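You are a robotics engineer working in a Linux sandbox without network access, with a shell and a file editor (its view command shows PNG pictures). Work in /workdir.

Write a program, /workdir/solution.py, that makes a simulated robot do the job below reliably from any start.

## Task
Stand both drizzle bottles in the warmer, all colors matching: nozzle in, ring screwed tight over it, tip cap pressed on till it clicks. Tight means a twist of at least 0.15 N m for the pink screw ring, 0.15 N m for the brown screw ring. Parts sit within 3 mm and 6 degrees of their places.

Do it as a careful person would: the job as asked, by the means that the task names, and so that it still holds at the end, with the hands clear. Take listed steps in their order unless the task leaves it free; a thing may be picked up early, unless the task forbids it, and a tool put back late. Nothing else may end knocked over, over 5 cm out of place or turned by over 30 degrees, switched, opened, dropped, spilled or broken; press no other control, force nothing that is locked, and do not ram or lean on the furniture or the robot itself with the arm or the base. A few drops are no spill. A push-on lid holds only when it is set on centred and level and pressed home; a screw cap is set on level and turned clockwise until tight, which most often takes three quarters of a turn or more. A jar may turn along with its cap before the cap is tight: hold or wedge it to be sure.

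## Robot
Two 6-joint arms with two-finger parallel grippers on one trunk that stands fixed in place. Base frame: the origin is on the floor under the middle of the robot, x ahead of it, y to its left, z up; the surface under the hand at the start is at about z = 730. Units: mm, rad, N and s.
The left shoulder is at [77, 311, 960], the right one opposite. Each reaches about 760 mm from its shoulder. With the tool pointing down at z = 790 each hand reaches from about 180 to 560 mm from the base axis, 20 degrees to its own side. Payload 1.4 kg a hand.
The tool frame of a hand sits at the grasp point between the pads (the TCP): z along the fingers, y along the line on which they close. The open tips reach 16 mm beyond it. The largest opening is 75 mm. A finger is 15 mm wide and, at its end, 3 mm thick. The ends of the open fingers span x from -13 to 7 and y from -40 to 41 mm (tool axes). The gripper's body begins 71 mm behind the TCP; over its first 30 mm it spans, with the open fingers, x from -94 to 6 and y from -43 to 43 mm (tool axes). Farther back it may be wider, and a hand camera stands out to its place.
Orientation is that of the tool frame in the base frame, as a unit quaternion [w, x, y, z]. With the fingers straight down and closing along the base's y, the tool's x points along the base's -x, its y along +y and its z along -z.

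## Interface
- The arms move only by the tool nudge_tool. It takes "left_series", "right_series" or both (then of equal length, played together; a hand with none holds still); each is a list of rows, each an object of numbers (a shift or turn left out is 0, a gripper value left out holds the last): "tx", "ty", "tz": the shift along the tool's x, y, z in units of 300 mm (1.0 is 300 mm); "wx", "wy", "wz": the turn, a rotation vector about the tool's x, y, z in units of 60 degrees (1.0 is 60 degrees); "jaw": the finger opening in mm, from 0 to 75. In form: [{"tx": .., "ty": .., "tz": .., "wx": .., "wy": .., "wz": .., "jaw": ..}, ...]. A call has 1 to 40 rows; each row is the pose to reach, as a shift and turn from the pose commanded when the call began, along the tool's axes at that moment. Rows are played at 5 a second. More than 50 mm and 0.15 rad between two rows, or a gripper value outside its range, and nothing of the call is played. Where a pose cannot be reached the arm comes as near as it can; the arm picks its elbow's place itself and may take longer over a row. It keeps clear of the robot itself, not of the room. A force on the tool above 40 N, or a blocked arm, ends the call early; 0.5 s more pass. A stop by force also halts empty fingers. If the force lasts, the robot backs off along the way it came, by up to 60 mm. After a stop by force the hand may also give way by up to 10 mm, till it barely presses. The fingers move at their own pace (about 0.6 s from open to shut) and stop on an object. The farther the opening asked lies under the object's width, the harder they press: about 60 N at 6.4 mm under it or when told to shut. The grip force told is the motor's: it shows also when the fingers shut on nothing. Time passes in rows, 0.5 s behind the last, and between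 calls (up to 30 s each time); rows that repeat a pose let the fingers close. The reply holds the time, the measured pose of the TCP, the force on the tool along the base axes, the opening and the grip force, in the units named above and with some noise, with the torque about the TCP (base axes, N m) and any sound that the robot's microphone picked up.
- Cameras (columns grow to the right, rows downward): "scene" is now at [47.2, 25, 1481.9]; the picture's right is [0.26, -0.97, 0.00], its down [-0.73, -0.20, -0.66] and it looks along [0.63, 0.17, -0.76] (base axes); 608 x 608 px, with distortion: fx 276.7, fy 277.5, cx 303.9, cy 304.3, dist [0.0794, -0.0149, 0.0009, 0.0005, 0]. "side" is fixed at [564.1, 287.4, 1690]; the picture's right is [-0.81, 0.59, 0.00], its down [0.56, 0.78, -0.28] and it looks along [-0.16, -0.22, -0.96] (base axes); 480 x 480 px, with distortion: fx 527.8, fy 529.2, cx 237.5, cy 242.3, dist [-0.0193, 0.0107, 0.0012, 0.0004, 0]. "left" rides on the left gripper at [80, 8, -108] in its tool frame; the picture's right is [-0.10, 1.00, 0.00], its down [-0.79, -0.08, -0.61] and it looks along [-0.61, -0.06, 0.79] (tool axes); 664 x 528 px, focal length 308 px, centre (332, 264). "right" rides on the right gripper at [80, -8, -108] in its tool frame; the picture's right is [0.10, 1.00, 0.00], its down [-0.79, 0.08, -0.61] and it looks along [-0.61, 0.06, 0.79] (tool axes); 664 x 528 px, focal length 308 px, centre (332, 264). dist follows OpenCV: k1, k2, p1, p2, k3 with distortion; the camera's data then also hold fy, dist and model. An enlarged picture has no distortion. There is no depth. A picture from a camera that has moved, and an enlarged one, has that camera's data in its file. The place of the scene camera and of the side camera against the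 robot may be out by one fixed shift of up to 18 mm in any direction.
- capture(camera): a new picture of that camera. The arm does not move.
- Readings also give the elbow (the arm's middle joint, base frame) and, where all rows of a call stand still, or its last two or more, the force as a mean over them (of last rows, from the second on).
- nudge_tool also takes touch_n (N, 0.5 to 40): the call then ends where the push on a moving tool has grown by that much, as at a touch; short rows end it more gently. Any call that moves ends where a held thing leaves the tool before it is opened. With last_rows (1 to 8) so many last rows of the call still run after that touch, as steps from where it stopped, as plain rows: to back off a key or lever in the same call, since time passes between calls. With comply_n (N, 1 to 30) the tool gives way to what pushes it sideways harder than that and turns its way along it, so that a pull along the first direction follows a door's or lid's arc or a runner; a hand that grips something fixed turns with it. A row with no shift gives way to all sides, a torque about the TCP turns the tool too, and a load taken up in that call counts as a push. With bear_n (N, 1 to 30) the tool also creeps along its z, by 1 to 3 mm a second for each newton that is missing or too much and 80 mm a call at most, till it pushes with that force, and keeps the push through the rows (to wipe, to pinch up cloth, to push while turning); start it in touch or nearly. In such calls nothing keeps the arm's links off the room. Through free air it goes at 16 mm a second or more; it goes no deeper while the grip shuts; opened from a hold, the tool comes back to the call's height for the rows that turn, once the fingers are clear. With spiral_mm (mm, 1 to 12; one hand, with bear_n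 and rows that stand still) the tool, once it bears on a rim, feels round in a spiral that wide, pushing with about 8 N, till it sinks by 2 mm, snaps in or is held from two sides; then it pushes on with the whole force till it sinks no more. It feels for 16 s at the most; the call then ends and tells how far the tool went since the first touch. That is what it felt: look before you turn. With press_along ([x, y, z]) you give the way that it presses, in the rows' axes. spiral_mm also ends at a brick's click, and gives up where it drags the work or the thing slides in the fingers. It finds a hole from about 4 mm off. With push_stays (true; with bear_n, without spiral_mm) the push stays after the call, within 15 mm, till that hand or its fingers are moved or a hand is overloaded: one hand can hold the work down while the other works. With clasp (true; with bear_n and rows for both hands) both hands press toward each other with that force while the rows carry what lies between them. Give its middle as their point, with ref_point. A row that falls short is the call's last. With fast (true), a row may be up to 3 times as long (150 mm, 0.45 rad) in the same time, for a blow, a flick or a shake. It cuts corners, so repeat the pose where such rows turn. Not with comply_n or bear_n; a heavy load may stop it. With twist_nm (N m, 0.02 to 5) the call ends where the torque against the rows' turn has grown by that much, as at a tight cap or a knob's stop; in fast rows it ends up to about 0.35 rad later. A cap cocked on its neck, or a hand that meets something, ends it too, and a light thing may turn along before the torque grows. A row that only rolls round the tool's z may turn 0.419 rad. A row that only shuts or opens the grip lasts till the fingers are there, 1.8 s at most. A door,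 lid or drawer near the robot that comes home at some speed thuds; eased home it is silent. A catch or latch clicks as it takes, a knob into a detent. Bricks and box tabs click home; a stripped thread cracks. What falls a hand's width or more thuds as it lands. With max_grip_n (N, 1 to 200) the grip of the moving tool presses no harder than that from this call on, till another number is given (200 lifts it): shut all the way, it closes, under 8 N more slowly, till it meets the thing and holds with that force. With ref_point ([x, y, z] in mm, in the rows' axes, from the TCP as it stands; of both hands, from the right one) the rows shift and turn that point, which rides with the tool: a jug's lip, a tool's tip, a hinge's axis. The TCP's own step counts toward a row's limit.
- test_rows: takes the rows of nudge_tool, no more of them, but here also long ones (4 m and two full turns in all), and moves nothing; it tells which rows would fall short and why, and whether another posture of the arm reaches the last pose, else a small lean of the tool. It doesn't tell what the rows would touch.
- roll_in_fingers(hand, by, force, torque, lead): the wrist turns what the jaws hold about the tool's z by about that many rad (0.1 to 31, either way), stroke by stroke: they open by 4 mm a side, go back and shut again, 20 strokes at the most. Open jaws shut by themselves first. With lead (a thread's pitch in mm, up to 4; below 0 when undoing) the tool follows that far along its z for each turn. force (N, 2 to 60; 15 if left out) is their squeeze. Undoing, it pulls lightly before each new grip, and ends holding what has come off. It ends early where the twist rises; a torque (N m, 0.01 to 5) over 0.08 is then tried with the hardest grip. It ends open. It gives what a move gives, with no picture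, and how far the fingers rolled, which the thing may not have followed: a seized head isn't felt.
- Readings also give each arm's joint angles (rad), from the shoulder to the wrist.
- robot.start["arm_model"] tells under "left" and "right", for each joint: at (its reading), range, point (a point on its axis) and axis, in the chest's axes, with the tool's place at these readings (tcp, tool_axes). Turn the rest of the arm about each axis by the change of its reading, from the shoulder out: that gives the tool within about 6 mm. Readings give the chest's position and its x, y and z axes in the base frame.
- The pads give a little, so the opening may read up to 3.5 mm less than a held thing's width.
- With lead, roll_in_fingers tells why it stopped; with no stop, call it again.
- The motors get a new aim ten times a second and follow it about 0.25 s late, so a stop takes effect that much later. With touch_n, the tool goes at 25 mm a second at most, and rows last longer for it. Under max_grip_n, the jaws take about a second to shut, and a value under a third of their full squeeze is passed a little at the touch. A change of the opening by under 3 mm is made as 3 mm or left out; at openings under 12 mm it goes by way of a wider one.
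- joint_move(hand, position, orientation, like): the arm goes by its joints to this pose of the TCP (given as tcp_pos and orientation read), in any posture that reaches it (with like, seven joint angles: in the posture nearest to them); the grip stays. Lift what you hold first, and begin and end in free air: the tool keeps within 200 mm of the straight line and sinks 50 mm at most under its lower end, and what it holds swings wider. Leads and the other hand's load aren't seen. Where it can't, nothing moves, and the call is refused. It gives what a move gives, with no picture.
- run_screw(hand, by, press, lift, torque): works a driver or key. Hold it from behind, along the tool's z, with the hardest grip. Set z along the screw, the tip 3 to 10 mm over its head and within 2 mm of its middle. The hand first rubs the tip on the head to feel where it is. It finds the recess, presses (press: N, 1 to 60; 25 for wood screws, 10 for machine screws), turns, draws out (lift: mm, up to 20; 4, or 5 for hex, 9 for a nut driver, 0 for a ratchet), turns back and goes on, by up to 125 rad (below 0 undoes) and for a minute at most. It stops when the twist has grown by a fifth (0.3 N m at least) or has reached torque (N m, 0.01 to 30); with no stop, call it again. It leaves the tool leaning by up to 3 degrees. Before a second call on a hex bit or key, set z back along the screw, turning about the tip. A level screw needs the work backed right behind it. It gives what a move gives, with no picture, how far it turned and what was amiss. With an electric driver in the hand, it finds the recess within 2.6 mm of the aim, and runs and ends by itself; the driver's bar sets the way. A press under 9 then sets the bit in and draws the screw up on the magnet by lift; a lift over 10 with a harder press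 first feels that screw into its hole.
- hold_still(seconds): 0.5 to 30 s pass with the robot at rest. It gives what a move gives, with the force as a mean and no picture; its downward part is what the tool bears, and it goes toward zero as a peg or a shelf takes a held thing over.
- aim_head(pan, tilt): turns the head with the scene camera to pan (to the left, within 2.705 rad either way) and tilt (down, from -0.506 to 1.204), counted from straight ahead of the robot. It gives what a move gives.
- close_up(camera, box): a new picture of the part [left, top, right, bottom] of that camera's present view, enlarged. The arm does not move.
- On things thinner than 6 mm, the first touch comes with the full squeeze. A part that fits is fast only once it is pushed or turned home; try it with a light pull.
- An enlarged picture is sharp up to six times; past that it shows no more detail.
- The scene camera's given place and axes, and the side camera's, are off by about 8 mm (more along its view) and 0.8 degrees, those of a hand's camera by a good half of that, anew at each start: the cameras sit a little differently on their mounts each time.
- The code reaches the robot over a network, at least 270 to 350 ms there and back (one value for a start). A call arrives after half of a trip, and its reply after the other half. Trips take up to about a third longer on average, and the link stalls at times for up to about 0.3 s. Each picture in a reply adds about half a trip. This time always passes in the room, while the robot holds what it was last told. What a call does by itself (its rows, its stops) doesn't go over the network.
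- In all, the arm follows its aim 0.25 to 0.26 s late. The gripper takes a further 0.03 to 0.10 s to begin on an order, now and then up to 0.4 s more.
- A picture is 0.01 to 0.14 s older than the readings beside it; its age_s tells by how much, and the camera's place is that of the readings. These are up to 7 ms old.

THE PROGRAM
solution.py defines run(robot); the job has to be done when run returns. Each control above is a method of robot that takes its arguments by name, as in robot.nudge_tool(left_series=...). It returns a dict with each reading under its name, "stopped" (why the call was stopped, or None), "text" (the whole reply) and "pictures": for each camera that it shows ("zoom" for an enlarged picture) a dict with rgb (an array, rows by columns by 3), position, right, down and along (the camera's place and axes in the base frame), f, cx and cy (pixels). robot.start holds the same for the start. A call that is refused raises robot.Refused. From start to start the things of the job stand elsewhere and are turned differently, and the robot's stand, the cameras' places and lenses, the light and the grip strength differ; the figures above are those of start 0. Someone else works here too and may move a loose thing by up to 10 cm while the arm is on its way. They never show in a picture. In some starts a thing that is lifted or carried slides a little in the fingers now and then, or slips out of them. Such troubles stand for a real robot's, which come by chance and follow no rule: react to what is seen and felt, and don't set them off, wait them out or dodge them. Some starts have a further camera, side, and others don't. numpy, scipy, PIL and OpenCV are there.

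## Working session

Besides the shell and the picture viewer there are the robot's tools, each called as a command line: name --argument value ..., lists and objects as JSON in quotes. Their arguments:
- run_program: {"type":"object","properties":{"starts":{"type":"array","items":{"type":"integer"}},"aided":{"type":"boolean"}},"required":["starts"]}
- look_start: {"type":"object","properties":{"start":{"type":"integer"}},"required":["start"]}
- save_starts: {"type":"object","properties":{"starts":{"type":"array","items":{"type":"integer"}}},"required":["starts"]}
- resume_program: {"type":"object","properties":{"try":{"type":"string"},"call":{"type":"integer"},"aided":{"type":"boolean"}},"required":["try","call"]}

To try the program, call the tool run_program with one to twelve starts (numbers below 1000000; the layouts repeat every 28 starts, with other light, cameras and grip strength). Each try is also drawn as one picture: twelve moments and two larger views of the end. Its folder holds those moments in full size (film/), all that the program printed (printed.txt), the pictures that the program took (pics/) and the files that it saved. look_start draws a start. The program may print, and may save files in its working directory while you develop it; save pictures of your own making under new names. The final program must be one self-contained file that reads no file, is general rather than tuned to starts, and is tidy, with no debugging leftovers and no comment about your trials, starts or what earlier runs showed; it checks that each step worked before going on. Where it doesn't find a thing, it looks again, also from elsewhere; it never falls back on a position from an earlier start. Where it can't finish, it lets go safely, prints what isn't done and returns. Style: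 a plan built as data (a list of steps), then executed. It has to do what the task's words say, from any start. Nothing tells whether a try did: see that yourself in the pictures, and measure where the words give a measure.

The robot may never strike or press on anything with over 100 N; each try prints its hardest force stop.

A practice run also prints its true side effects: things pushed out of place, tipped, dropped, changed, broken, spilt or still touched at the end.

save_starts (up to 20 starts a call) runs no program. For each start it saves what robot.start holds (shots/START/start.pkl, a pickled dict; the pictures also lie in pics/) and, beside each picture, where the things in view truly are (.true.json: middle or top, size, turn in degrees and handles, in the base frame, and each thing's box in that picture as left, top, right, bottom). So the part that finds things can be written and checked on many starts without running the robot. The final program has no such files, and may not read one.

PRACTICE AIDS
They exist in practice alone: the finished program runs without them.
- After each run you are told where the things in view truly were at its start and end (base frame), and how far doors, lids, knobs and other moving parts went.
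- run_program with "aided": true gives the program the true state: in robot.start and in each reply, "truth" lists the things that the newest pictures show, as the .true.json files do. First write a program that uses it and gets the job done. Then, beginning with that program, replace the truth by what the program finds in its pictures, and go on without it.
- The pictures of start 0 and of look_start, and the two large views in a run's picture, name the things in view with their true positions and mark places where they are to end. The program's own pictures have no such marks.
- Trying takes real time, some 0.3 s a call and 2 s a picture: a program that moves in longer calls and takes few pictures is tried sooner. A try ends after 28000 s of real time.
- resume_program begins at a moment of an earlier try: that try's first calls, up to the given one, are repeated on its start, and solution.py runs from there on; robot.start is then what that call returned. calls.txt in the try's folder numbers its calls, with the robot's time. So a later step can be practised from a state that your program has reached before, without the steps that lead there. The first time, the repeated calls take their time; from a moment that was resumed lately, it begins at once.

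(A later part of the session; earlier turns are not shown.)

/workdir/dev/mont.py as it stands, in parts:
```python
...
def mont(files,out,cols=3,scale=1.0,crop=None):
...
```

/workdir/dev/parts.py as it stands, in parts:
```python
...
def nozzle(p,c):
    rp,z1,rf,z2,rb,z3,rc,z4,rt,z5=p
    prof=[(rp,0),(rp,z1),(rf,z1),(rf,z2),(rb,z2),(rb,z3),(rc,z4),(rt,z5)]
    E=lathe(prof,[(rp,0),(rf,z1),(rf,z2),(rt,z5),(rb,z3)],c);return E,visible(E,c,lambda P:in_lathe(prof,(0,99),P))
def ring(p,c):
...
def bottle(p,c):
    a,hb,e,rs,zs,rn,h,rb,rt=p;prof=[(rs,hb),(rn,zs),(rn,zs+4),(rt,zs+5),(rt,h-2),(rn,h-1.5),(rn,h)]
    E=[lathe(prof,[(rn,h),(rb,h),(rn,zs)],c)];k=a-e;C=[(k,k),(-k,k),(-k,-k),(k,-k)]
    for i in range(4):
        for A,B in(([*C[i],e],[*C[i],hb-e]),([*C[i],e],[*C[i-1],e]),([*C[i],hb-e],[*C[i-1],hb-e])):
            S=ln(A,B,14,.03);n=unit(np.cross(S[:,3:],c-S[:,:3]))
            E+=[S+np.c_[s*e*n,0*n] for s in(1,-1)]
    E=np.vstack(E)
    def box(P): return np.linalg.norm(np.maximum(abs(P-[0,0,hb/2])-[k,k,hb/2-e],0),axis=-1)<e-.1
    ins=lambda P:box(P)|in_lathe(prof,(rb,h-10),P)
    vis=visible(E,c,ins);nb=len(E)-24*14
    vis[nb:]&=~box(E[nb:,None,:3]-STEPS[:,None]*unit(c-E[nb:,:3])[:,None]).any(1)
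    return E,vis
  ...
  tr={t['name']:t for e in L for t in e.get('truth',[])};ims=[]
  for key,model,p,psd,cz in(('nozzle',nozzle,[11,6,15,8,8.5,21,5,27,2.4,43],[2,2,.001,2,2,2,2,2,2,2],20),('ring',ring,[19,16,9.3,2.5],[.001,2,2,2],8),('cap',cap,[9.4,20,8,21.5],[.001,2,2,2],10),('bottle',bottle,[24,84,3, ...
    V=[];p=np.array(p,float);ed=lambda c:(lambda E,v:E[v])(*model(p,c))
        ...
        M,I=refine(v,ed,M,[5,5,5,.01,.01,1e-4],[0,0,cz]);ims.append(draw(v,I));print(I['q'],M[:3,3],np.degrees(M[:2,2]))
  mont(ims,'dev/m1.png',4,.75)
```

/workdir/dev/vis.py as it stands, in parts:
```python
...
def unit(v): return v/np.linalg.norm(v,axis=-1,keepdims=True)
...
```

View /workdir/dev/m1.png

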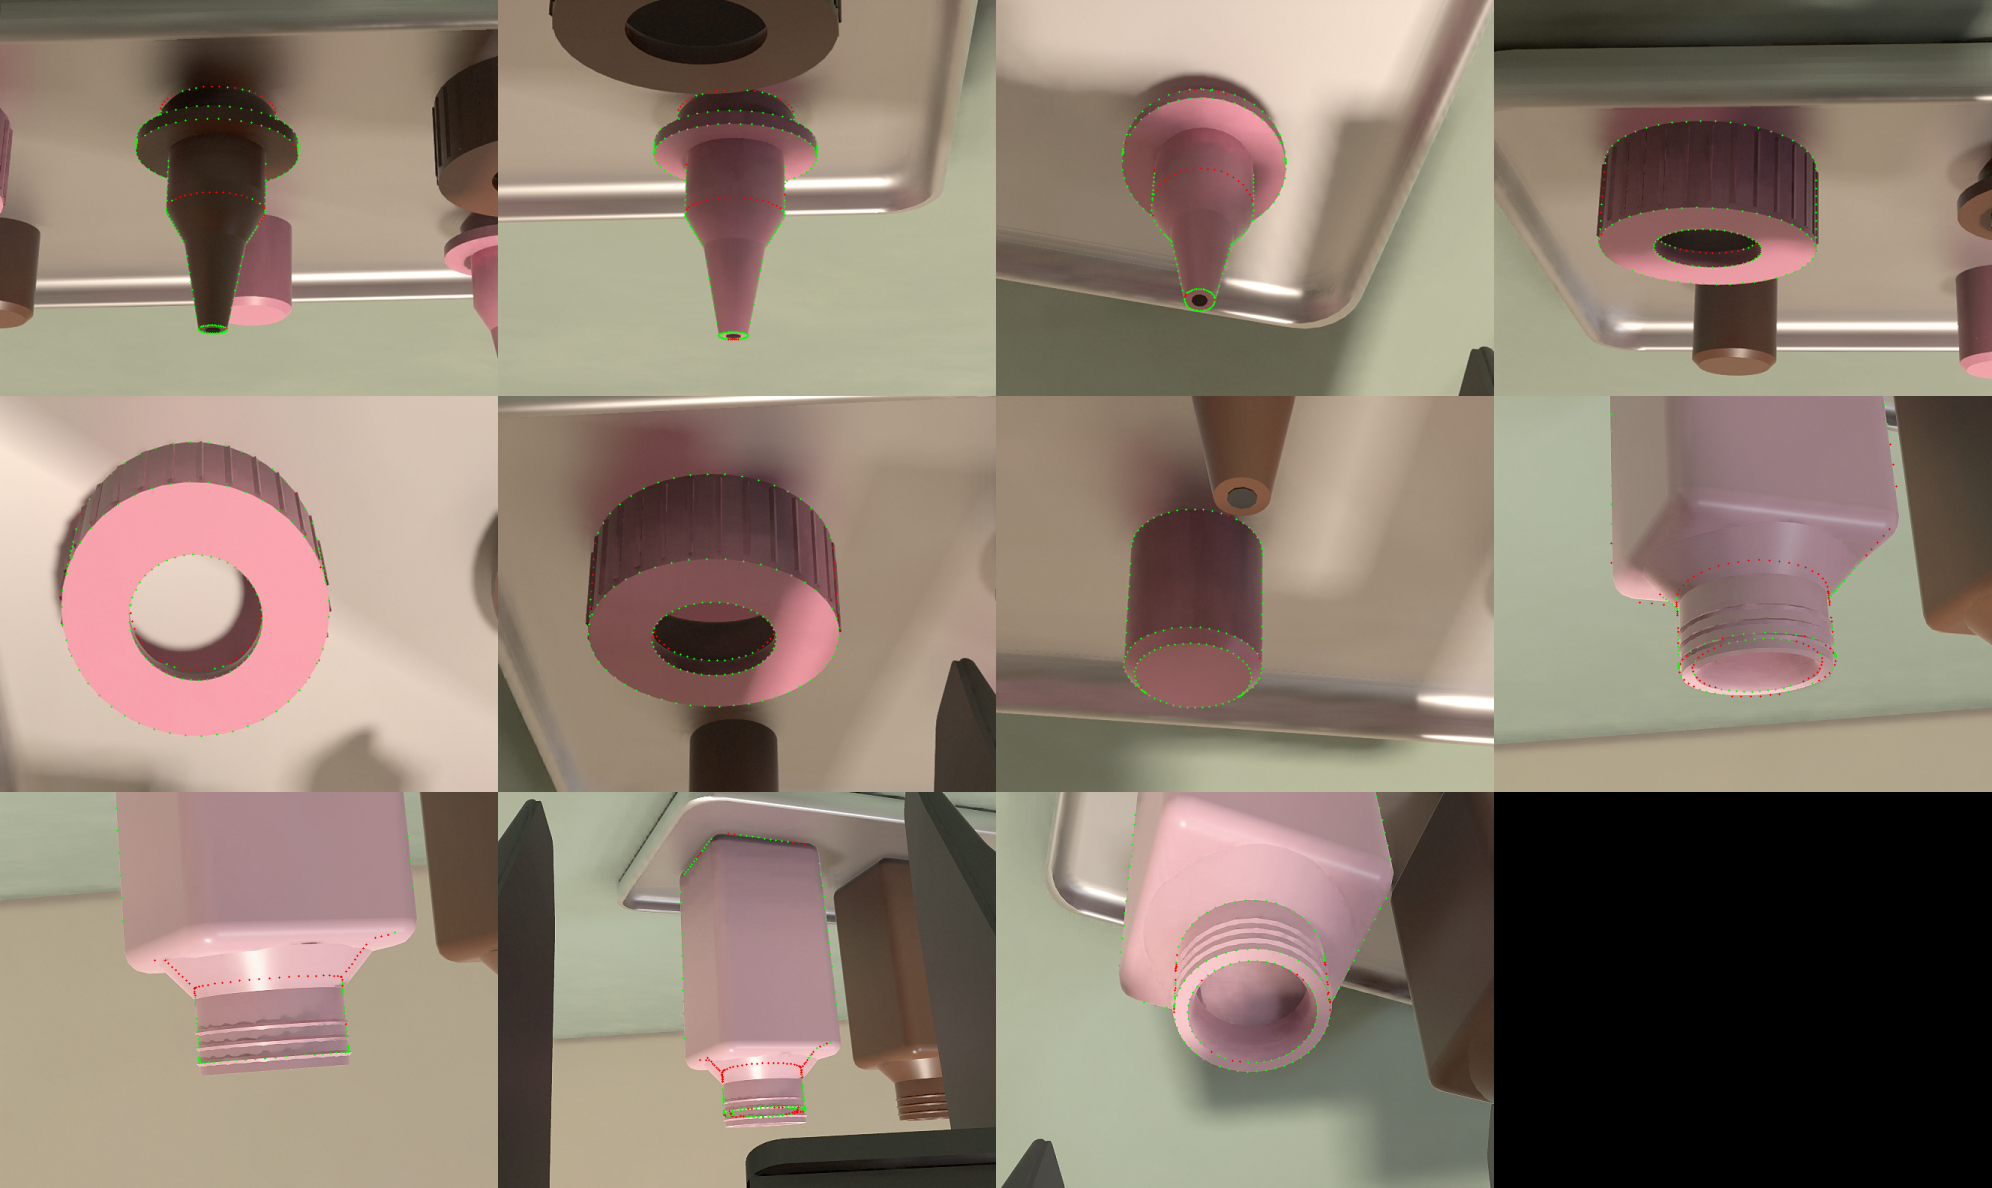

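```bash
cd /workdir; python3 - <<'E'
s=open('dev/parts.py').read()
s=s.replace("rp,z1,rf,z2,rb,z3,rc,z4,rt,z5=p\n    prof=[(rp,0),(rp,z1)","rp,z1,rf,z2,rb,z3,rc,z4,rt,z5,r0,z0=p\n    prof=[(r0,0),(rp,z0),(rp,z1)")
s=s.replace("[(rp,0),(rf,z1),(rf,z2),(rt,z5),(rb,z3)]","[(r0,0),(rp,z0),(rf,z1),(rf,z2),(rt,z5),(rb,z2)]")
s=s.replace("[11,6,15,8,8.5,21,5,27,2.4,43],[2,2,.001,2,2,2,2,2,2,2]","[11.5,6,15,8.5,9,20,5.4,26.3,2.5,42.5,10,2],[2,2,.001,2,2,2,2,2,2,2,1,.3]")
s=s.replace("[24,84,3,22,92,15,108,12,15.5],[.001,3,2,2,3,2,3,2,2]","[24,85,4,22,92.5,15,108,12.2,15.3],[.001,3,2,2,3,2,.001,2,2]")
s=s.replace("k=a-e;C=","k=a-e;C=").replace("<e-.1\n","<e-.15\n")
s=s.replace("n=unit(np.cross(S[:,3:],c-S[:,:3]))\n            E+=[S+np.c_[s*e*n,0*n] for s in(1,-1)]","d=c-S[:,:3];d-=(d*S[:,3:]).sum(1,keepdims=True)*S[:,3:];g=e/np.linalg.norm(d,axis=1,keepdims=True);d=unit(d);n=np.cross(S[:,3:],d)\n            E+=[S+np.c_[e*(s*n*np.sqrt(1-g*g)+g*d),0*n] for s in(1,-1)]")
s=s.replace("mont(ims,'dev/m1.png',4,.75)","mont(ims[:2]+ims[-4:],'dev/m1.png',3,.8)")
open('dev/parts.py','w').write(s)
E
python3 dev/parts.py | grep -A4 -E "^(nozzle|bottle)"
```

```text
nozzle [10.82  7.13 15.    9.66  8.98 21.12  5.43 27.26  2.5  43.33  9.28  1.75]
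0.8901960784313725 [ 458.3  -132.34  735.54] [-0.8   2.44]
0.8949416342412452 [508.71 -61.13 736.76] [-1.19  2.21]
0.9432989690721649 [511.36 -65.41 735.86] [-1.06  2.09]
sd [0.   0.01 0.   0.01]
--
bottle [ 24.    86.04   5.29  21.55  93.07  14.92 108.    12.37  14.91]
0.9365853658536586 [488.1  321.85 732.82] [-0.03  0.3 ]
0.9805194805194806 [487.76 323.8  732.75] [0.03 0.37]
0.9591836734693877 [488.8  323.85 732.13] [-0.44  0.32]
0.8656716417910447 [487.67 321.55 732.99] [0.01 0.32]
```

View /workdir/dev/m1.png

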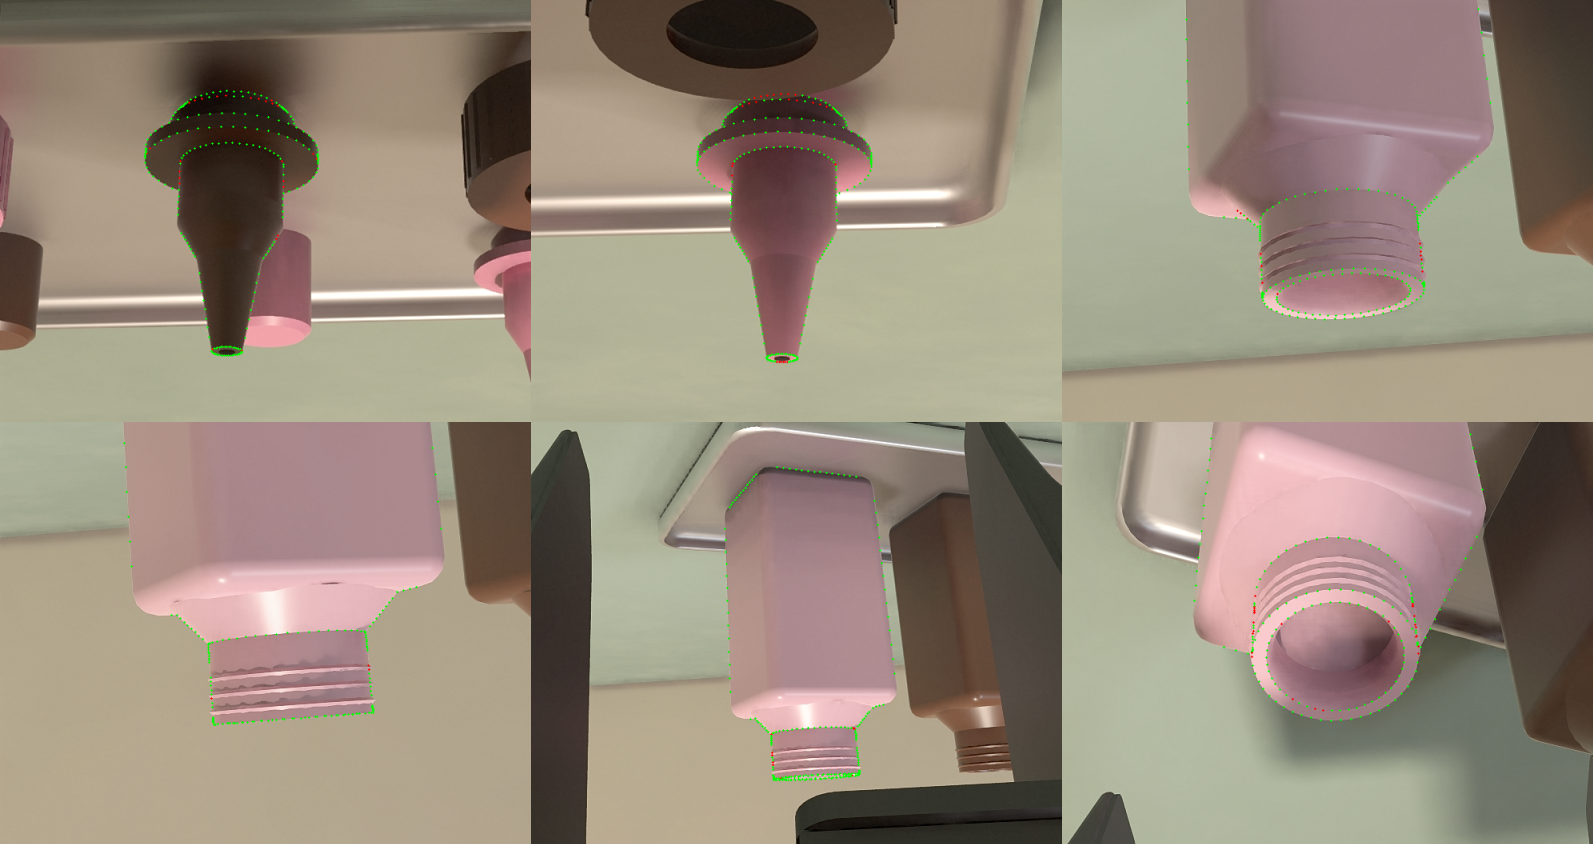

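```bash
cd /workdir; ls; ls dev runs; cat dev/kin.py dev/lib.py
```

```text
dev
pics
runs
shots
solution.py
start0
dev:
P0.pkl
__pycache__
fing.py
fing2.py
kin.py
kin0.py
lib.py
m1.png
m2.png
m3.png
mont.py
parts.py
shape.py
t.py
t2.py
t3.py
tab.py
vis.py
w_006_start0.png
w_006_start14.png
w_006_start3.png
wfit.pkl
wfit.py
wfit2.pkl

runs:
002_start1
004_start0
005_start0
006_start0
006_start14
006_start3
007_start14
import numpy as np
from scipy.spatial.transform import Rotation as Rot
def rx(a): c,s=np.cos(a),np.sin(a); return np.array([[1,0,0],[0,c,-s],[0,s,c]])
def ry(a): c,s=np.cos(a),np.sin(a); return np.array([[c,0,s],[0,1,0],[-s,0,c]])
def rz(a): c,s=np.cos(a),np.sin(a); return np.array([[c,-s,0],[s,c,0],[0,0,1]])
def R_of(q): return Rot.from_quat([q[1],q[2],q[3],q[0]]).as_matrix()
SG={'left':1,'right':-1}
LO=np.array([-2.583,-1.536,0.035,-1.536,0.035,-2.059]);HI=np.array([3.019,2.059,3.054,1.536,3.107,2.059])
T0=ry(np.pi/2)
def fk(h,q):
    s=SG[h]
    R=rz(-s*q[0]);p=np.array([60,300.*s,960])+R@[20,0,0]
    R=R@ry(q[1]);p=p+R@[0,0,264]
    R=R@ry(q[2]-np.pi/2);p=p+R@[245,0,60]
    R=R@ry(q[3]);p=p+R@[74,0,0]
    R=R@rz(s*(q[4]-np.pi/2))@rx(-s*q[5])
    return p+R@[166.3,0,-44],R@T0
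L2=np.hypot(245,60);A2=np.arctan2(60,245)
def ik(h,p,R):
    s=SG[h]
    Y=p-166.3*R[:,2]-44*R[:,0]-np.array([60,300.*s,960])
    a=np.arctan2(Y[1],Y[0]);M=rz(-a)@R@T0.T
    pit=np.arctan2(-M[2,0],M[0,0]);yaw=np.arcsin(M[1,0])
    N=(ry(pit)@rz(yaw)).T@M;roll=np.arctan2(N[2,1],N[1,1])
    wx=np.hypot(Y[0],Y[1])-20-74*np.cos(pit);wz=Y[2]+74*np.sin(pit)
    d=np.hypot(wx,wz)
    c=(d*d-264**2-L2**2)/(2*264*L2)
    if abs(c)>1: return None
    b=np.arccos(c)
    q2=np.arctan2(wx,wz)-np.arctan2(L2*np.sin(b),264+L2*np.cos(b))
    q3=b+A2
    return np.array([-s*a,q2,q3,pit-q2-q3+np.pi/2,np.pi/2+s*yaw,-s*roll])
DOWN=np.diag([-1.,1,-1])
def ori(yaw,tilt): return rz(yaw)@ry(-tilt)@DOWN
def q6(j): return np.array(j)[[0,1,3,4,5,6]]
def jacobian(h,q):
    p,R=fk(h,q);J=np.zeros((6,6))
    for j in range(6):
        d=np.zeros(6);d[j]=1e-5;p1,R1=fk(h,q+d);J[:3,j]=(p1-p)/1e-5;J[3:,j]=Rot.from_matrix(R1@R.T).as_rotvec()/1e-5
    return J
import numpy as np, pickle, time
from kin import *
np.set_printoptions(precision=2,suppress=True,linewidth=190)
KEEP=('tcp_pos','orientation','ft_force','mean force','moment','opening','grasp_force','joint angles','elbow')
STD={h+'_'+k for h in SG for k in KEEP}|{'text','clock','chest position','chest axes','head pan, tilt','truth','pictures','stopped','arm_model'}|{h+" joints allow a turn about the tool's z of" for h in SG}
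class Dev:
    def __init__(s,robot):
        s.r=robot;s.last=robot.start;s.log=[];s.truth={t['name']:t for t in robot.start.get('truth',[])}
        s.cmd={h:s.pose(h) for h in SG}
    def pose(s,h): return np.array(s.last[h+'_tcp_pos']),R_of(s.last[h+'_orientation'])
    def q(s,h): return q6(s.last[h+'_joint angles'])
    def call(s,name,tag='',**kw):
        r=getattr(s.r,name)(**kw)
        if 'left_tcp_pos' in r: s.last=r
        for t in r.get('truth',[]) or []: s.truth[t['name']]=t
        e={k:v for k,v in r.items() if k!='text'};e.update(name=name,tag=tag,kw=kw,cmd={h:(c[0].copy(),c[1].copy()) for h,c in s.cmd.items()},read={k:v for k,v in s.last.items() if k not in('pictures','text','truth')})
        s.log.append(e)
        x={k:v for k,v in r.items() if k not in STD}
        if name not in('capture','close_up') and (x or r['stopped']): s.say('   ',name,tag,r['stopped'],x)
        return r
    def rows(s,h,p,R,jaw=None,step=35,hold=2,astep=.13):
        p0,R0=s.cmd[h]
        d=R0.T@(np.array(p,float)-p0); w=Rot.from_matrix(R0.T@R).as_rotvec()
        n=max(1,int(np.ceil(max(np.linalg.norm(d)/step,np.linalg.norm(w)/astep))))
        rows=[]
        for i in list(range(1,n+1))+[n]*hold:
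            r=dict(zip(('tx','ty','tz','wx','wy','wz'),map(float,np.r_[d*i/n/300,w*i/n/(np.pi/3)])))
            if jaw is not None: r['jaw']=float(jaw)
            rows.append(r)
        return rows
    def move(s,h,p,R=None,jaw=None,step=35,hold=2,tag='',**kw):
        if R is None:R=s.cmd[h][1]
        rows=s.rows(h,p,R,jaw,step,hold)
        s.cmd[h]=(np.array(p,float),R)
        return s.call('nudge_tool',tag,**{h+'_series':rows},**kw)
    def jm(s,h,p,R,tag=''):
        q=Rot.from_matrix(R).as_quat();s.cmd[h]=(np.array(p,float),R)
        return s.call('joint_move',tag,hand=h,position=[float(x) for x in p],orientation=[float(q[i]) for i in(3,0,1,2)])
    def say(s,*a): print(*a,file=open('dbg.txt','a'))
    def save(s): pickle.dump(s.log,open('log.pkl','wb'))
def radial(h,p): return np.arctan2(p[1]-300*SG[h],p[0]-60)
def proj(pic,P):
    d=np.asarray(P,float)-pic['position'];z=d@pic['along']
    return np.stack([pic['cx']+pic['f']*(d@pic['right'])/z,pic['cy']+pic.get('fy',pic['f'])*(d@pic['down'])/z],-1)
def okq(q,m=.08): return q is not None and (q>LO+m).all() and (q<HI-m).all() and q[2]>.55
```

```bash
cd /workdir; cat dev/vis.py dev/parts.py dev/fing.py dev/fing2.py dev/wfit.py; cat solution.py
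```

```text
import numpy as np, cv2
from scipy.ndimage import gaussian_filter1d
from kin import *
def unit(v): return v/np.linalg.norm(v,axis=-1,keepdims=True)
def expr(w): return Rot.from_rotvec(w).as_matrix()
def logr(R): return Rot.from_matrix(R).as_rotvec()
def T(R=np.eye(3),p=(0,0,0)):
    M=np.eye(4);M[:3,:3]=R;M[:3,3]=p;return M
inv=np.linalg.inv
def app(M,P): return np.asarray(P,float)@M[:3,:3].T+M[:3,3]
class View:
    def __init__(s,pic,pose=None):
        s.rgb=pic['rgb'];s.img=cv2.GaussianBlur(s.rgb.astype(np.float32),(0,0),.8)
        s.f,s.cx,s.cy=pic['f'],pic['cx'],pic['cy']
        if pose is None:
            A=np.array([pic['right'],pic['down'],pic['along']]).T;U,_,V=np.linalg.svd(A);pose=T(U@V,pic['position'])
        s.pose=pose;s.mask=None
    def cam(s,P): return (np.asarray(P,float)-s.pose[:3,3])@s.pose[:3,:3]
    def px(s,P):
        c=s.cam(P);return c[...,:2]/c[...,2:]*s.f+[s.cx-.5,s.cy-.5]
    def ray(s,uv):
        uv=np.asarray(uv,float);return unit(np.concatenate([(uv-[s.cx-.5,s.cy-.5])/s.f,np.ones(uv.shape[:-1]+(1,))],-1)@s.pose[:3,:3].T)
def seg(a,b,step):
    a,b=np.array(a,float),np.array(b,float);n=max(2,int(round(np.linalg.norm(b-a)/step)))
    t=(np.arange(n)+.5)/n
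    return np.c_[a+t[:,None]*(b-a),np.tile(unit(b-a),(n,1))]
def poly(P,step): return np.vstack([seg(a,b,step) for a,b in zip(P[:-1],P[1:])])
def rect(cx,cy,hx,hy,z,step): return poly([(cx-hx,cy-hy,z),(cx+hx,cy-hy,z),(cx+hx,cy+hy,z),(cx-hx,cy+hy,z),(cx-hx,cy-hy,z)],step)
MIX=np.array([[1/3,1/3,1/3],[1.2,-1.2,0],[.4,.4,-.8]],np.float32)
def profiles(v,E,w):
    """E: Nx6 world points+tangents -> uv, normal, strength[N,2w+1], ok"""
    uv=v.px(E[:,:3]);t=unit(v.px(E[:,:3]+.05*E[:,3:])-uv+1e-9);n=t[:,::-1]*[1,-1]
    H,W=v.img.shape[:2]
    ok=(uv[:,0]>4)&(uv[:,0]<W-5)&(uv[:,1]>4)&(uv[:,1]<H-5)&(v.cam(E[:,:3])[:,2]>10)
    uv=np.where(ok[:,None],uv,0)
    if v.mask is not None: ok&=v.mask[uv[:,1].astype(int),uv[:,0].astype(int)]==0
    s=np.arange(-w-1,w+2);p=0
    for k in(-2,0,2):
        q=(uv[:,None]+s[None,:,None]*n[:,None]+k*t[:,None]).astype(np.float32)
        p=p+cv2.remap(v.img,q[...,0],q[...,1],cv2.INTER_LINEAR,borderMode=cv2.BORDER_REPLICATE)/3
    g=np.linalg.norm((p[:,2:]-p[:,:-2])@MIX.T,axis=2)/(gaussian_filter1d(p.mean(2),4,axis=1,mode='nearest')[:,1:-1]+25)
    return uv,n,g,ok
def peaks(g,sig):
    w=g.shape[1]//2;s=np.arange(-w+1,w)
    m=g[:,1:-1];top=(m>=g[:,:-2])&(m>=g[:,2:])
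    sc=top*np.sqrt(m)*np.exp(-.5*(s/sig)**2);k=sc.argmax(1);i=np.arange(len(g))
    a,b,c=g[i,k],g[i,k+1],g[i,k+2]
    return s[k]+np.clip(.5*(a-c)/np.minimum(a-2*b+c,-1e-9),-.5,.5),np.where(sc[i,k]>0,b,0)
def jac(v,P,n,c):
    q=v.cam(P);R=v.pose[:3,:3]
    d=np.c_[n/q[:,2:],-(n*q[:,:2]).sum(1)/q[:,2]**2]*v.f@R.T
    return np.c_[d,np.cross(P-c,d)]
def shift(M,d,c):
    R=expr(d[3:]);return T(R,c+d[:3]-R@c)@M
def world(M,E): return np.c_[app(M,E[:,:3]),E[:,3:]@M[:3,:3].T]
def search(v,edges,M,sd,centre,n=4000,rounds=4):
    rng=np.random.default_rng(0);sd=np.array(sd,float)
    for it in range(rounds):
        c=app(M,centre);E=world(M,edges(app(inv(M),v.pose[:3,3])))
        k=v.f/v.cam(c)[2];J=jac(v,E[:,:3],profiles(v,E,1)[1],c);spread=np.sqrt(np.mean((J**2)@sd**2))
        w=int(min(3*spread+4,200));uv,nn,g,ok=profiles(v,E,w)
        if ok.sum()<10:return M
        g=np.maximum(g-gaussian_filter1d(g,6,axis=1),0);g=g/(g+.03)
        g=gaussian_filter1d(g,max(spread/8,.8),axis=1)[ok];J=J[ok]
        D=rng.normal(size=(n,6))*sd;D[0]=0
        for r in range(4):
            S=np.clip(np.rint(D@J.T).astype(int)+w,0,2*w);sc=g[np.arange(len(g)),S].mean(1)*np.exp(-.01*((D/np.maximum(sd,1e-9))**2).sum(1))
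            best=D[np.argsort(-sc)[:30]]
            D=np.repeat(best,60,0)+rng.normal(size=(1800,6))*sd*.3*.6**r;D[:30]=best
        M=shift(M,best[0],c);sd=sd*.4
        if spread<4:break
    return M
def refine(v,edges,M,sd,centre,sigs=(3,2,1.5,1.5,1.2),M0=None):
    M0=M if M0 is None else M0;sd=np.maximum(np.array(sd,float),1e-6)
    for sig in sigs:
        c=app(M,centre);E=world(M,edges(app(inv(M),v.pose[:3,3])))
        uv,n,g,ok=profiles(v,E,int(3*sig)+2);r,st=peaks(g,sig);J=jac(v,E[:,:3],n,c)
        e=np.r_[app(M0,centre)-c,logr(M0[:3,:3]@M[:3,:3].T)];d=np.zeros(6);w0=ok*st**2/(st**2+.04**2)
        for i in range(6):
            w=w0/(1+((r-J@d)/(.5*sig))**2)**2
            A=(J*w[:,None]).T@J+np.diag(1/sd**2);d=np.linalg.solve(A,J.T@(w*r)+e/sd**2)
        M=shift(M,d,c)
    res=r-J@d;good=ok&(abs(res)<1.2)&(st>.025)
    return M,dict(q=good.sum()/max(ok.sum(),1),n=ok.sum(),rms=np.sqrt((w*res**2).sum()/max(w.sum(),1e-9)),A=A,uv=uv,ok=ok,good=good,res=res,w=w,nrm=n,J=J)
def draw(v,info,sc=1):
    im=cv2.resize(cv2.cvtColor((255*(v.rgb/255.)**.7).astype(np.uint8),cv2.COLOR_RGB2BGR),None,fx=sc,fy=sc,interpolation=cv2.INTER_CUBIC)
    for u,o,g in zip(info['uv'],info['ok'],info['good']):
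        if o: cv2.circle(im,tuple(np.rint((u+.5)*sc-.5).astype(int)),1,(0,255,0) if g else(0,0,255),-1)
    return im
import sys;sys.path.insert(0,'dev')
from fing import *
def circle(r,z,n,ph=0):
    a=ph+np.arange(n)*2*np.pi/n;return np.c_[r*np.cos(a),r*np.sin(a),np.full(n,z),-np.sin(a),np.cos(a),0*a]
def lathe(prof,rings,c,n=48,m=8):
    E=[circle(r,z,n) for r,z in rings];ph=np.arctan2(c[1],c[0]);rho=np.hypot(c[0],c[1])
    for (r1,z1),(r2,z2) in zip(prof[:-1],prof[1:]):
        if z2-z1<1.2:continue
        k=(r1+(r1-r2)/(z2-z1)*(z1-c[2]))/rho
        for s in(1,-1):
            a=ph+s*np.arccos(np.clip(k,-1,1));d=np.array([np.cos(a),np.sin(a)])
            E.append(ln([*r1*d,z1],[*r2*d,z2],m,.1))
    return np.vstack(E)
def in_lathe(prof,bore,P):
    r=np.hypot(P[...,0],P[...,1]);z=P[...,2];pr=np.array(prof)
    return (r<np.interp(z,pr[:,1]+np.arange(len(pr))*1e-4,pr[:,0],-1,-1)-.05)&~((r<bore[0]+.05)&(z>bore[1]))
STEPS=np.r_[.3:5:.4,5:120:1.]
def visible(E,c,inside):
    return ~inside(E[:,None,:3]+STEPS[:,None]*unit(c-E[:,:3])[:,None]).any(1)
def nozzle(p,c):
    rp,z1,rf,z2,rb,z3,rc,z4,rt,z5,r0,z0=p
    prof=[(r0,0),(rp,z0),(rp,z1),(rf,z1),(rf,z2),(rb,z2),(rb,z3),(rc,z4),(rt,z5)]
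    E=lathe(prof,[(r0,0),(rp,z0),(rf,z1),(rf,z2),(rt,z5),(rb,z2)],c);return E,visible(E,c,lambda P:in_lathe(prof,(0,99),P))
def ring(p,c):
    r,h,rh,t=p;prof=[(r,0),(r,h)]
    E=lathe(prof,[(r,0),(r,h),(rh,h),(rh,h-t)],c);return E,visible(E,c,lambda P:in_lathe(prof,(rh,-1),P))
def cap(p,c):
    r,z1,rt,h=p;prof=[(r,0),(r,z1),(rt,h)]
    E=lathe(prof,prof,c);return E,visible(E,c,lambda P:in_lathe(prof,(0,99),P))
def bottle(p,c):
    a,hb,e,rs,zs,rn,h,rb,rt=p;prof=[(rs,hb),(rn,zs),(rn,zs+4),(rt,zs+5),(rt,h-2),(rn,h-1.5),(rn,h)]
    E=[lathe(prof,[(rn,h),(rb,h),(rn,zs)],c)];k=a-e;C=[(k,k),(-k,k),(-k,-k),(k,-k)]
    for i in range(4):
        for A,B in(([*C[i],e],[*C[i],hb-e]),([*C[i],e],[*C[i-1],e]),([*C[i],hb-e],[*C[i-1],hb-e])):
            S=ln(A,B,14,.03);d=c-S[:,:3];d-=(d*S[:,3:]).sum(1,keepdims=True)*S[:,3:];g=e/np.linalg.norm(d,axis=1,keepdims=True);d=unit(d);n=np.cross(S[:,3:],d)
            E+=[S+np.c_[e*(s*n*np.sqrt(1-g*g)+g*d),0*n] for s in(1,-1)]
    E=np.vstack(E)
    def box(P): return np.linalg.norm(np.maximum(abs(P-[0,0,hb/2])-[k,k,hb/2-e],0),axis=-1)<e-.15
    ins=lambda P:box(P)|in_lathe(prof,(rb,h-10),P)
    vis=visible(E,c,ins);nb=len(E)-24*14
    vis[nb:]&=~box(E[nb:,None,:3]-STEPS[:,None]*unit(c-E[nb:,:3])[:,None]).any(1)
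    return E,vis
if __name__=='__main__':
  L=pickle.load(open('runs/007_start14/log.pkl','rb'));Z=[e for e in L if e['name']=='close_up']
  tr={t['name']:t for e in L for t in e.get('truth',[])};ims=[]
  for key,model,p,psd,cz in(('nozzle',nozzle,[11.5,6,15,8.5,9,20,5.4,26.3,2.5,42.5,10,2],[2,2,.001,2,2,2,2,2,2,2,1,.3],20),('ring',ring,[19,16,9.3,2.5],[.001,2,2,2],8),('cap',cap,[9.4,20,8,21.5],[.001,2,2,2],10),('bottle',bottle,[24,85,4,22,92.5,15,108,12.2,15.3],[.001,3,2,2,3,2,.001,2,2],90)):
    V=[];p=np.array(p,float);ed=lambda c:(lambda E,v:E[v])(*model(p,c))
    for e in Z:
        if key not in e['tag']:continue
        v=View(e['pictures']['zoom']);t=tr[e['tag']];M=T(rz(np.radians(t['yaw'])),t['centre'][:2]+[734])
        M=search(v,ed,M,[4,4,4,.015,.015,.02*(key=='bottle')],[0,0,cz],rounds=5);V.append([v,M])
    p=shapefit(V,model,p,psd,[0,0,cz],sd=(50,50,50,.03,.03,.05 if key=='bottle' else 1e-4),sigs=(8,8,6,6,4,4,3,3,2,2,1.5,1.5,1.5),verbose=False);print(key,p)
    for v,M in V:
        M,I=refine(v,ed,M,[5,5,5,.01,.01,1e-4],[0,0,cz]);ims.append(draw(v,I));print(I['q'],M[:3,3],np.degrees(M[:2,2]))
  mont(ims[:2]+ims[-4:],'dev/m1.png',3,.8)
import sys;sys.path.insert(0,'dev')
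from shape import *
from mont import mont
from scipy.optimize import least_squares
def mount(h):
    s=SG[h];r=np.array([-.0975*s,.9952,0]);a=unit(np.array([-.6092,-.0597*s,.7908]));d=unit(np.cross(a,r));r=np.cross(d,a)
    return T(np.c_[r,d,a],[79.8,7.9*s,-107.5])
def ln(a,b,n,m=0):
    a,b=np.array(a,float),np.array(b,float);t=m+(1-2*m)*(np.arange(n)+.5)/n;return np.c_[a+t[:,None]*(b-a),np.tile(unit(b-a),(n,1))]
if __name__=='__main__':
  L=pickle.load(open('runs/006_start0/log.pkl','rb'));Z=[e for e in L if e['tag']=='jawz']
  X=mount('left');X[:3,3]+=[-7.5,-1.2,4.5]
  v=View(Z[0]['pictures']['zoom'],X)
  obs={'O0':[(40,-1,197,88),(40,1,402,70),(20,-1,241,83),(20,1,356,74)],'O1':[(40,-1,165,167),(40,1,452,150),(20,-1,210,163),(20,1,397,152)],'O2':[(20,-1,28,378),(20,1,560,330),(0,-1,112,375),(0,1,478,350)],
   'I0':[(40,-1,206,87),(40,1,392,70),(20,-1,251,83),(20,1,345,74)],'I1':[(40,-1,214,135),(40,1,393,122),(20,-1,260,132),(20,1,349,124)],'I2':[(40,-1,217,430),(40,1,429,415),(20,-1,264,428),(20,1,384,420)]}
  P={}
  for k,o in obs.items():
    f=lambda x:np.concatenate([v.px([x[0],s*(x[1]+j/2),x[2]])-np.array([a,b])/.9 for j,s,a,b in o])
    r=least_squares(f,[0,0,0]);P[k]=r.x;print(k,r.x,r.fun.round(0))
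  pickle.dump(P,open('dev/P0.pkl','wb'))
import sys;sys.path.insert(0,'dev')
from fing import *
import shape
P=pickle.load(open('dev/P0.pkl','rb'))
def model(par,jaw):
    O0,O1,O2,I0,I1,I2=par.reshape(6,3)
    E=np.vstack([ln(O0,O1,10,.12),ln(O1,O2,26,.1),ln(I0,I1,5,.2),ln(I1,I2,26,.1),ln(I0,O0,3,.25)])
    E[:,1]+=jaw/2
    return np.vstack([E,E*[1,-1,1,1,-1,1]])
par=np.concatenate([P[k] for k in('O0','O1','O2','I0','I1','I2')])
V=[]
for run in('006_start0','006_start3','006_start14'):
    L=pickle.load(open(f'runs/{run}/log.pkl','rb'))
    Z=[e for e in L if e['tag'] in('jaw','jawz')]
    for h,z in(('left',Z[:8]),('right',Z[8:])):
        V.append([h,[(View(list(e['pictures'].values())[0],mount(h)),e['read'][h+'_opening']) for e in z if e['read'][h+'_opening']>10 and (e['tag']=='jawz')==(e['read'][h+'_opening']<70)],np.eye(4),run])
for s in range(40):
    d=pickle.load(open(f'shots/{s}/start.pkl','rb'))
    for h in SG: V.append([h,[(View(d['pictures'][h],mount(h)),d[h+'_opening'])],np.eye(4),s])
c0=[80,0,-107];SD=np.array([5,3,5,.008,.008,.008])
for g in V:
    v,j=g[1][-1];E=model(par,j);g[2]=search(v,lambda c:E,np.eye(4),[5,3,5,.005,.005,.005],c0)
p0=par.copy()
for sig in(4,3,3,2,2,1.5,1.5,1.2,1.2,1.2):
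    H=np.eye(18)/2**2;b=(p0-par)/2**2;st_=[];qs=[]
    for g in V:
        M=g[2];A=np.diag(1/SD**2);a=np.r_[c0-app(M,c0),-logr(M[:3,:3])]/SD**2;B=0;q=[]
        for v,j in g[1]:
            E=world(M,model(par,j));uv,n,gg,ok=profiles(v,E,int(3*sig)+2);r,st=peaks(gg,sig);J=jac(v,E[:,:3],n,app(M,c0))
            K=np.stack([((v.px(app(M,model(par+.01*e,j)[:,:3]))-uv)*n).sum(1)/.01 for e in np.eye(18)],1)
            w=ok*st**2/(st**2+.04**2)/(1+(r/(.7*sig))**2)**2*4
            A=A+(J*w[:,None]).T@J;a=a+J.T@(w*r);B=B+(J*w[:,None]).T@K;H+=(K*w[:,None]).T@K;b+=K.T@(w*r);q.append((abs(r[ok])<1).mean())
        H-=B.T@np.linalg.solve(A,B);b-=B.T@np.linalg.solve(A,a);st_.append((A,a,B));qs.append(np.mean(q))
    d=np.linalg.solve(H,b);par=par+d
    for g,(A,a,B) in zip(V,st_): g[2]=shift(g[2],np.linalg.solve(A,a-B@d),app(g[2],c0))
    print(sig,np.mean(qs),np.min(qs),np.array(qs[:6]))
print(par.reshape(6,3).round(2).tolist())
for h in SG:
    D=np.array([np.r_[app(inv(g[2]),mount(h)[:3,3])-mount(h)[:3,3],-np.degrees(logr(g[2][:3,:3]))] for g in V if g[0]==h]);print(h,D[:3],D[3:].mean(0),D[3:].std(0),abs(D).max(0))
ims=[]
for g in V[:2]+V[7:9]:
    for v,j in g[1][:1]+g[1][2:]:
        M,I=refine(v,lambda c:model(par,j),g[2],[1e-6]*6,c0,sigs=(1.2,));ims.append(draw(v,I))
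mont(ims,'dev/m1.png',3,.95)
import sys;sys.path.insert(0,'dev')
from lib import *
from vis import *
from mont import mont
def warmer(par):
    hx,hy,pc,px,py=par
    E=[seg((-80,s*hy,45),(80,s*hy,45),4) for s in(1,-1)]+[seg((s*hx,-26,45),(s*hx,26,45),4) for s in(1,-1)]+[rect(s*pc,0,px,py,45,4) for s in(1,-1)]
    return np.vstack(E)
par=np.array([81,36.5,43,28,28.])
if __name__=='__main__':
  out={}
  for run in('006_start0','006_start3','006_start14'):
    L=pickle.load(open(f'runs/{run}/log.pkl','rb'));ims=[]
    t=[t for e in L for t in e.get('truth',[]) if t['name']=='bottle warmer'][0]
    M0=T(rz(np.radians(t['yaw'])),t['centre'][:2]+[730]);E=warmer(par);out[run]=[]
    for e in L:
        if e['tag'] not in('view','viewz'):continue
        v=View(list(e['pictures'].values())[0]);v.mask=cv2.dilate((v.img.max(2)<45).astype(np.uint8),np.ones((7,7)))*0
        if e['tag']=='view':
            M=search(v,lambda c:E,M0,[7,7,7,.04,.04,.04],[0,0,45])
        M,info=refine(v,lambda c:E,M,[50,50,50,1,1,1],[0,0,45])
        ims.append(draw(v,info));out[run].append((e['tag'],v,M,M0,e['read'],info['q']))
        print(run,e['tag'],'q %.2f rms %.2f'%(info['q'],info['rms']),M[:3,3]-M0[:3,3],np.degrees(logr(M[:3,:3]@M0[:3,:3].T))) if len(ims)<8 else 0
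    mont(ims[:12],f'dev/w_{run}.png',4,.7)
  pickle.dump(out,open('dev/wfit.pkl','wb'))
import sys;sys.path.insert(0,'/workdir/dev')
from lib import *
def run(robot):
    D=Dev(robot)
    def shot(h,name,yaw,tilt,dist,z,half,zc=None):
        W=np.array(D.truth[name]['centre']);W[2]=zc or W[2]
        R=ori(yaw,np.radians(tilt));p=np.array([W[0]-dist*np.cos(yaw),W[1]-dist*np.sin(yaw),z])
        if not okq(ik(h,p,R)): print('no',name);return
        D.move(h,p,R,hold=3)
        r=D.call('capture','full',camera=h);pic=r['pictures'][h];u=proj(pic,W);k=max(half*pic['f']/np.linalg.norm(W-pic['position']),55)
        D.call('close_up',name,camera=h,box=[int(u[0]-k),int(u[1]-k*.8),int(u[0]+k),int(u[1]+k*.8)])
    h='right'
    D.move(h,[380,-90,850],ori(0,.4))
    shot(h,'brown nozzle',0.,30,75,775,45)
    shot(h,'pink screw ring',0.,30,75,775,45)
    shot(h,'pink nozzle',0.,30,90,775,45)
    D.move(h,[440,-30,830],ori(0,.4))
    shot(h,'pink nozzle',0.3,15,10,810,45)
    shot(h,'pink tip cap',0.2,25,30,795,35)
    shot(h,'pink screw ring',0.,5,-20,790,40)
    shot(h,'pink screw ring',0.,25,10,780,40)
    D.move(h,[350,-150,900],ori(0,.2))
    h='left'
    D.move(h,[330,330,900],ori(0,.4))
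    shot(h,'pink drizzle bottle',0.,30,75,850,50,825)
    shot(h,'pink drizzle bottle',0.,42,110,815,50,825)
    shot(h,'pink drizzle bottle',0.,30,150,800,100,790)
    D.move(h,[400,330,900],ori(0,.4))
    shot(h,'pink drizzle bottle',0.,15,0,885,50,835)
    D.save()
```

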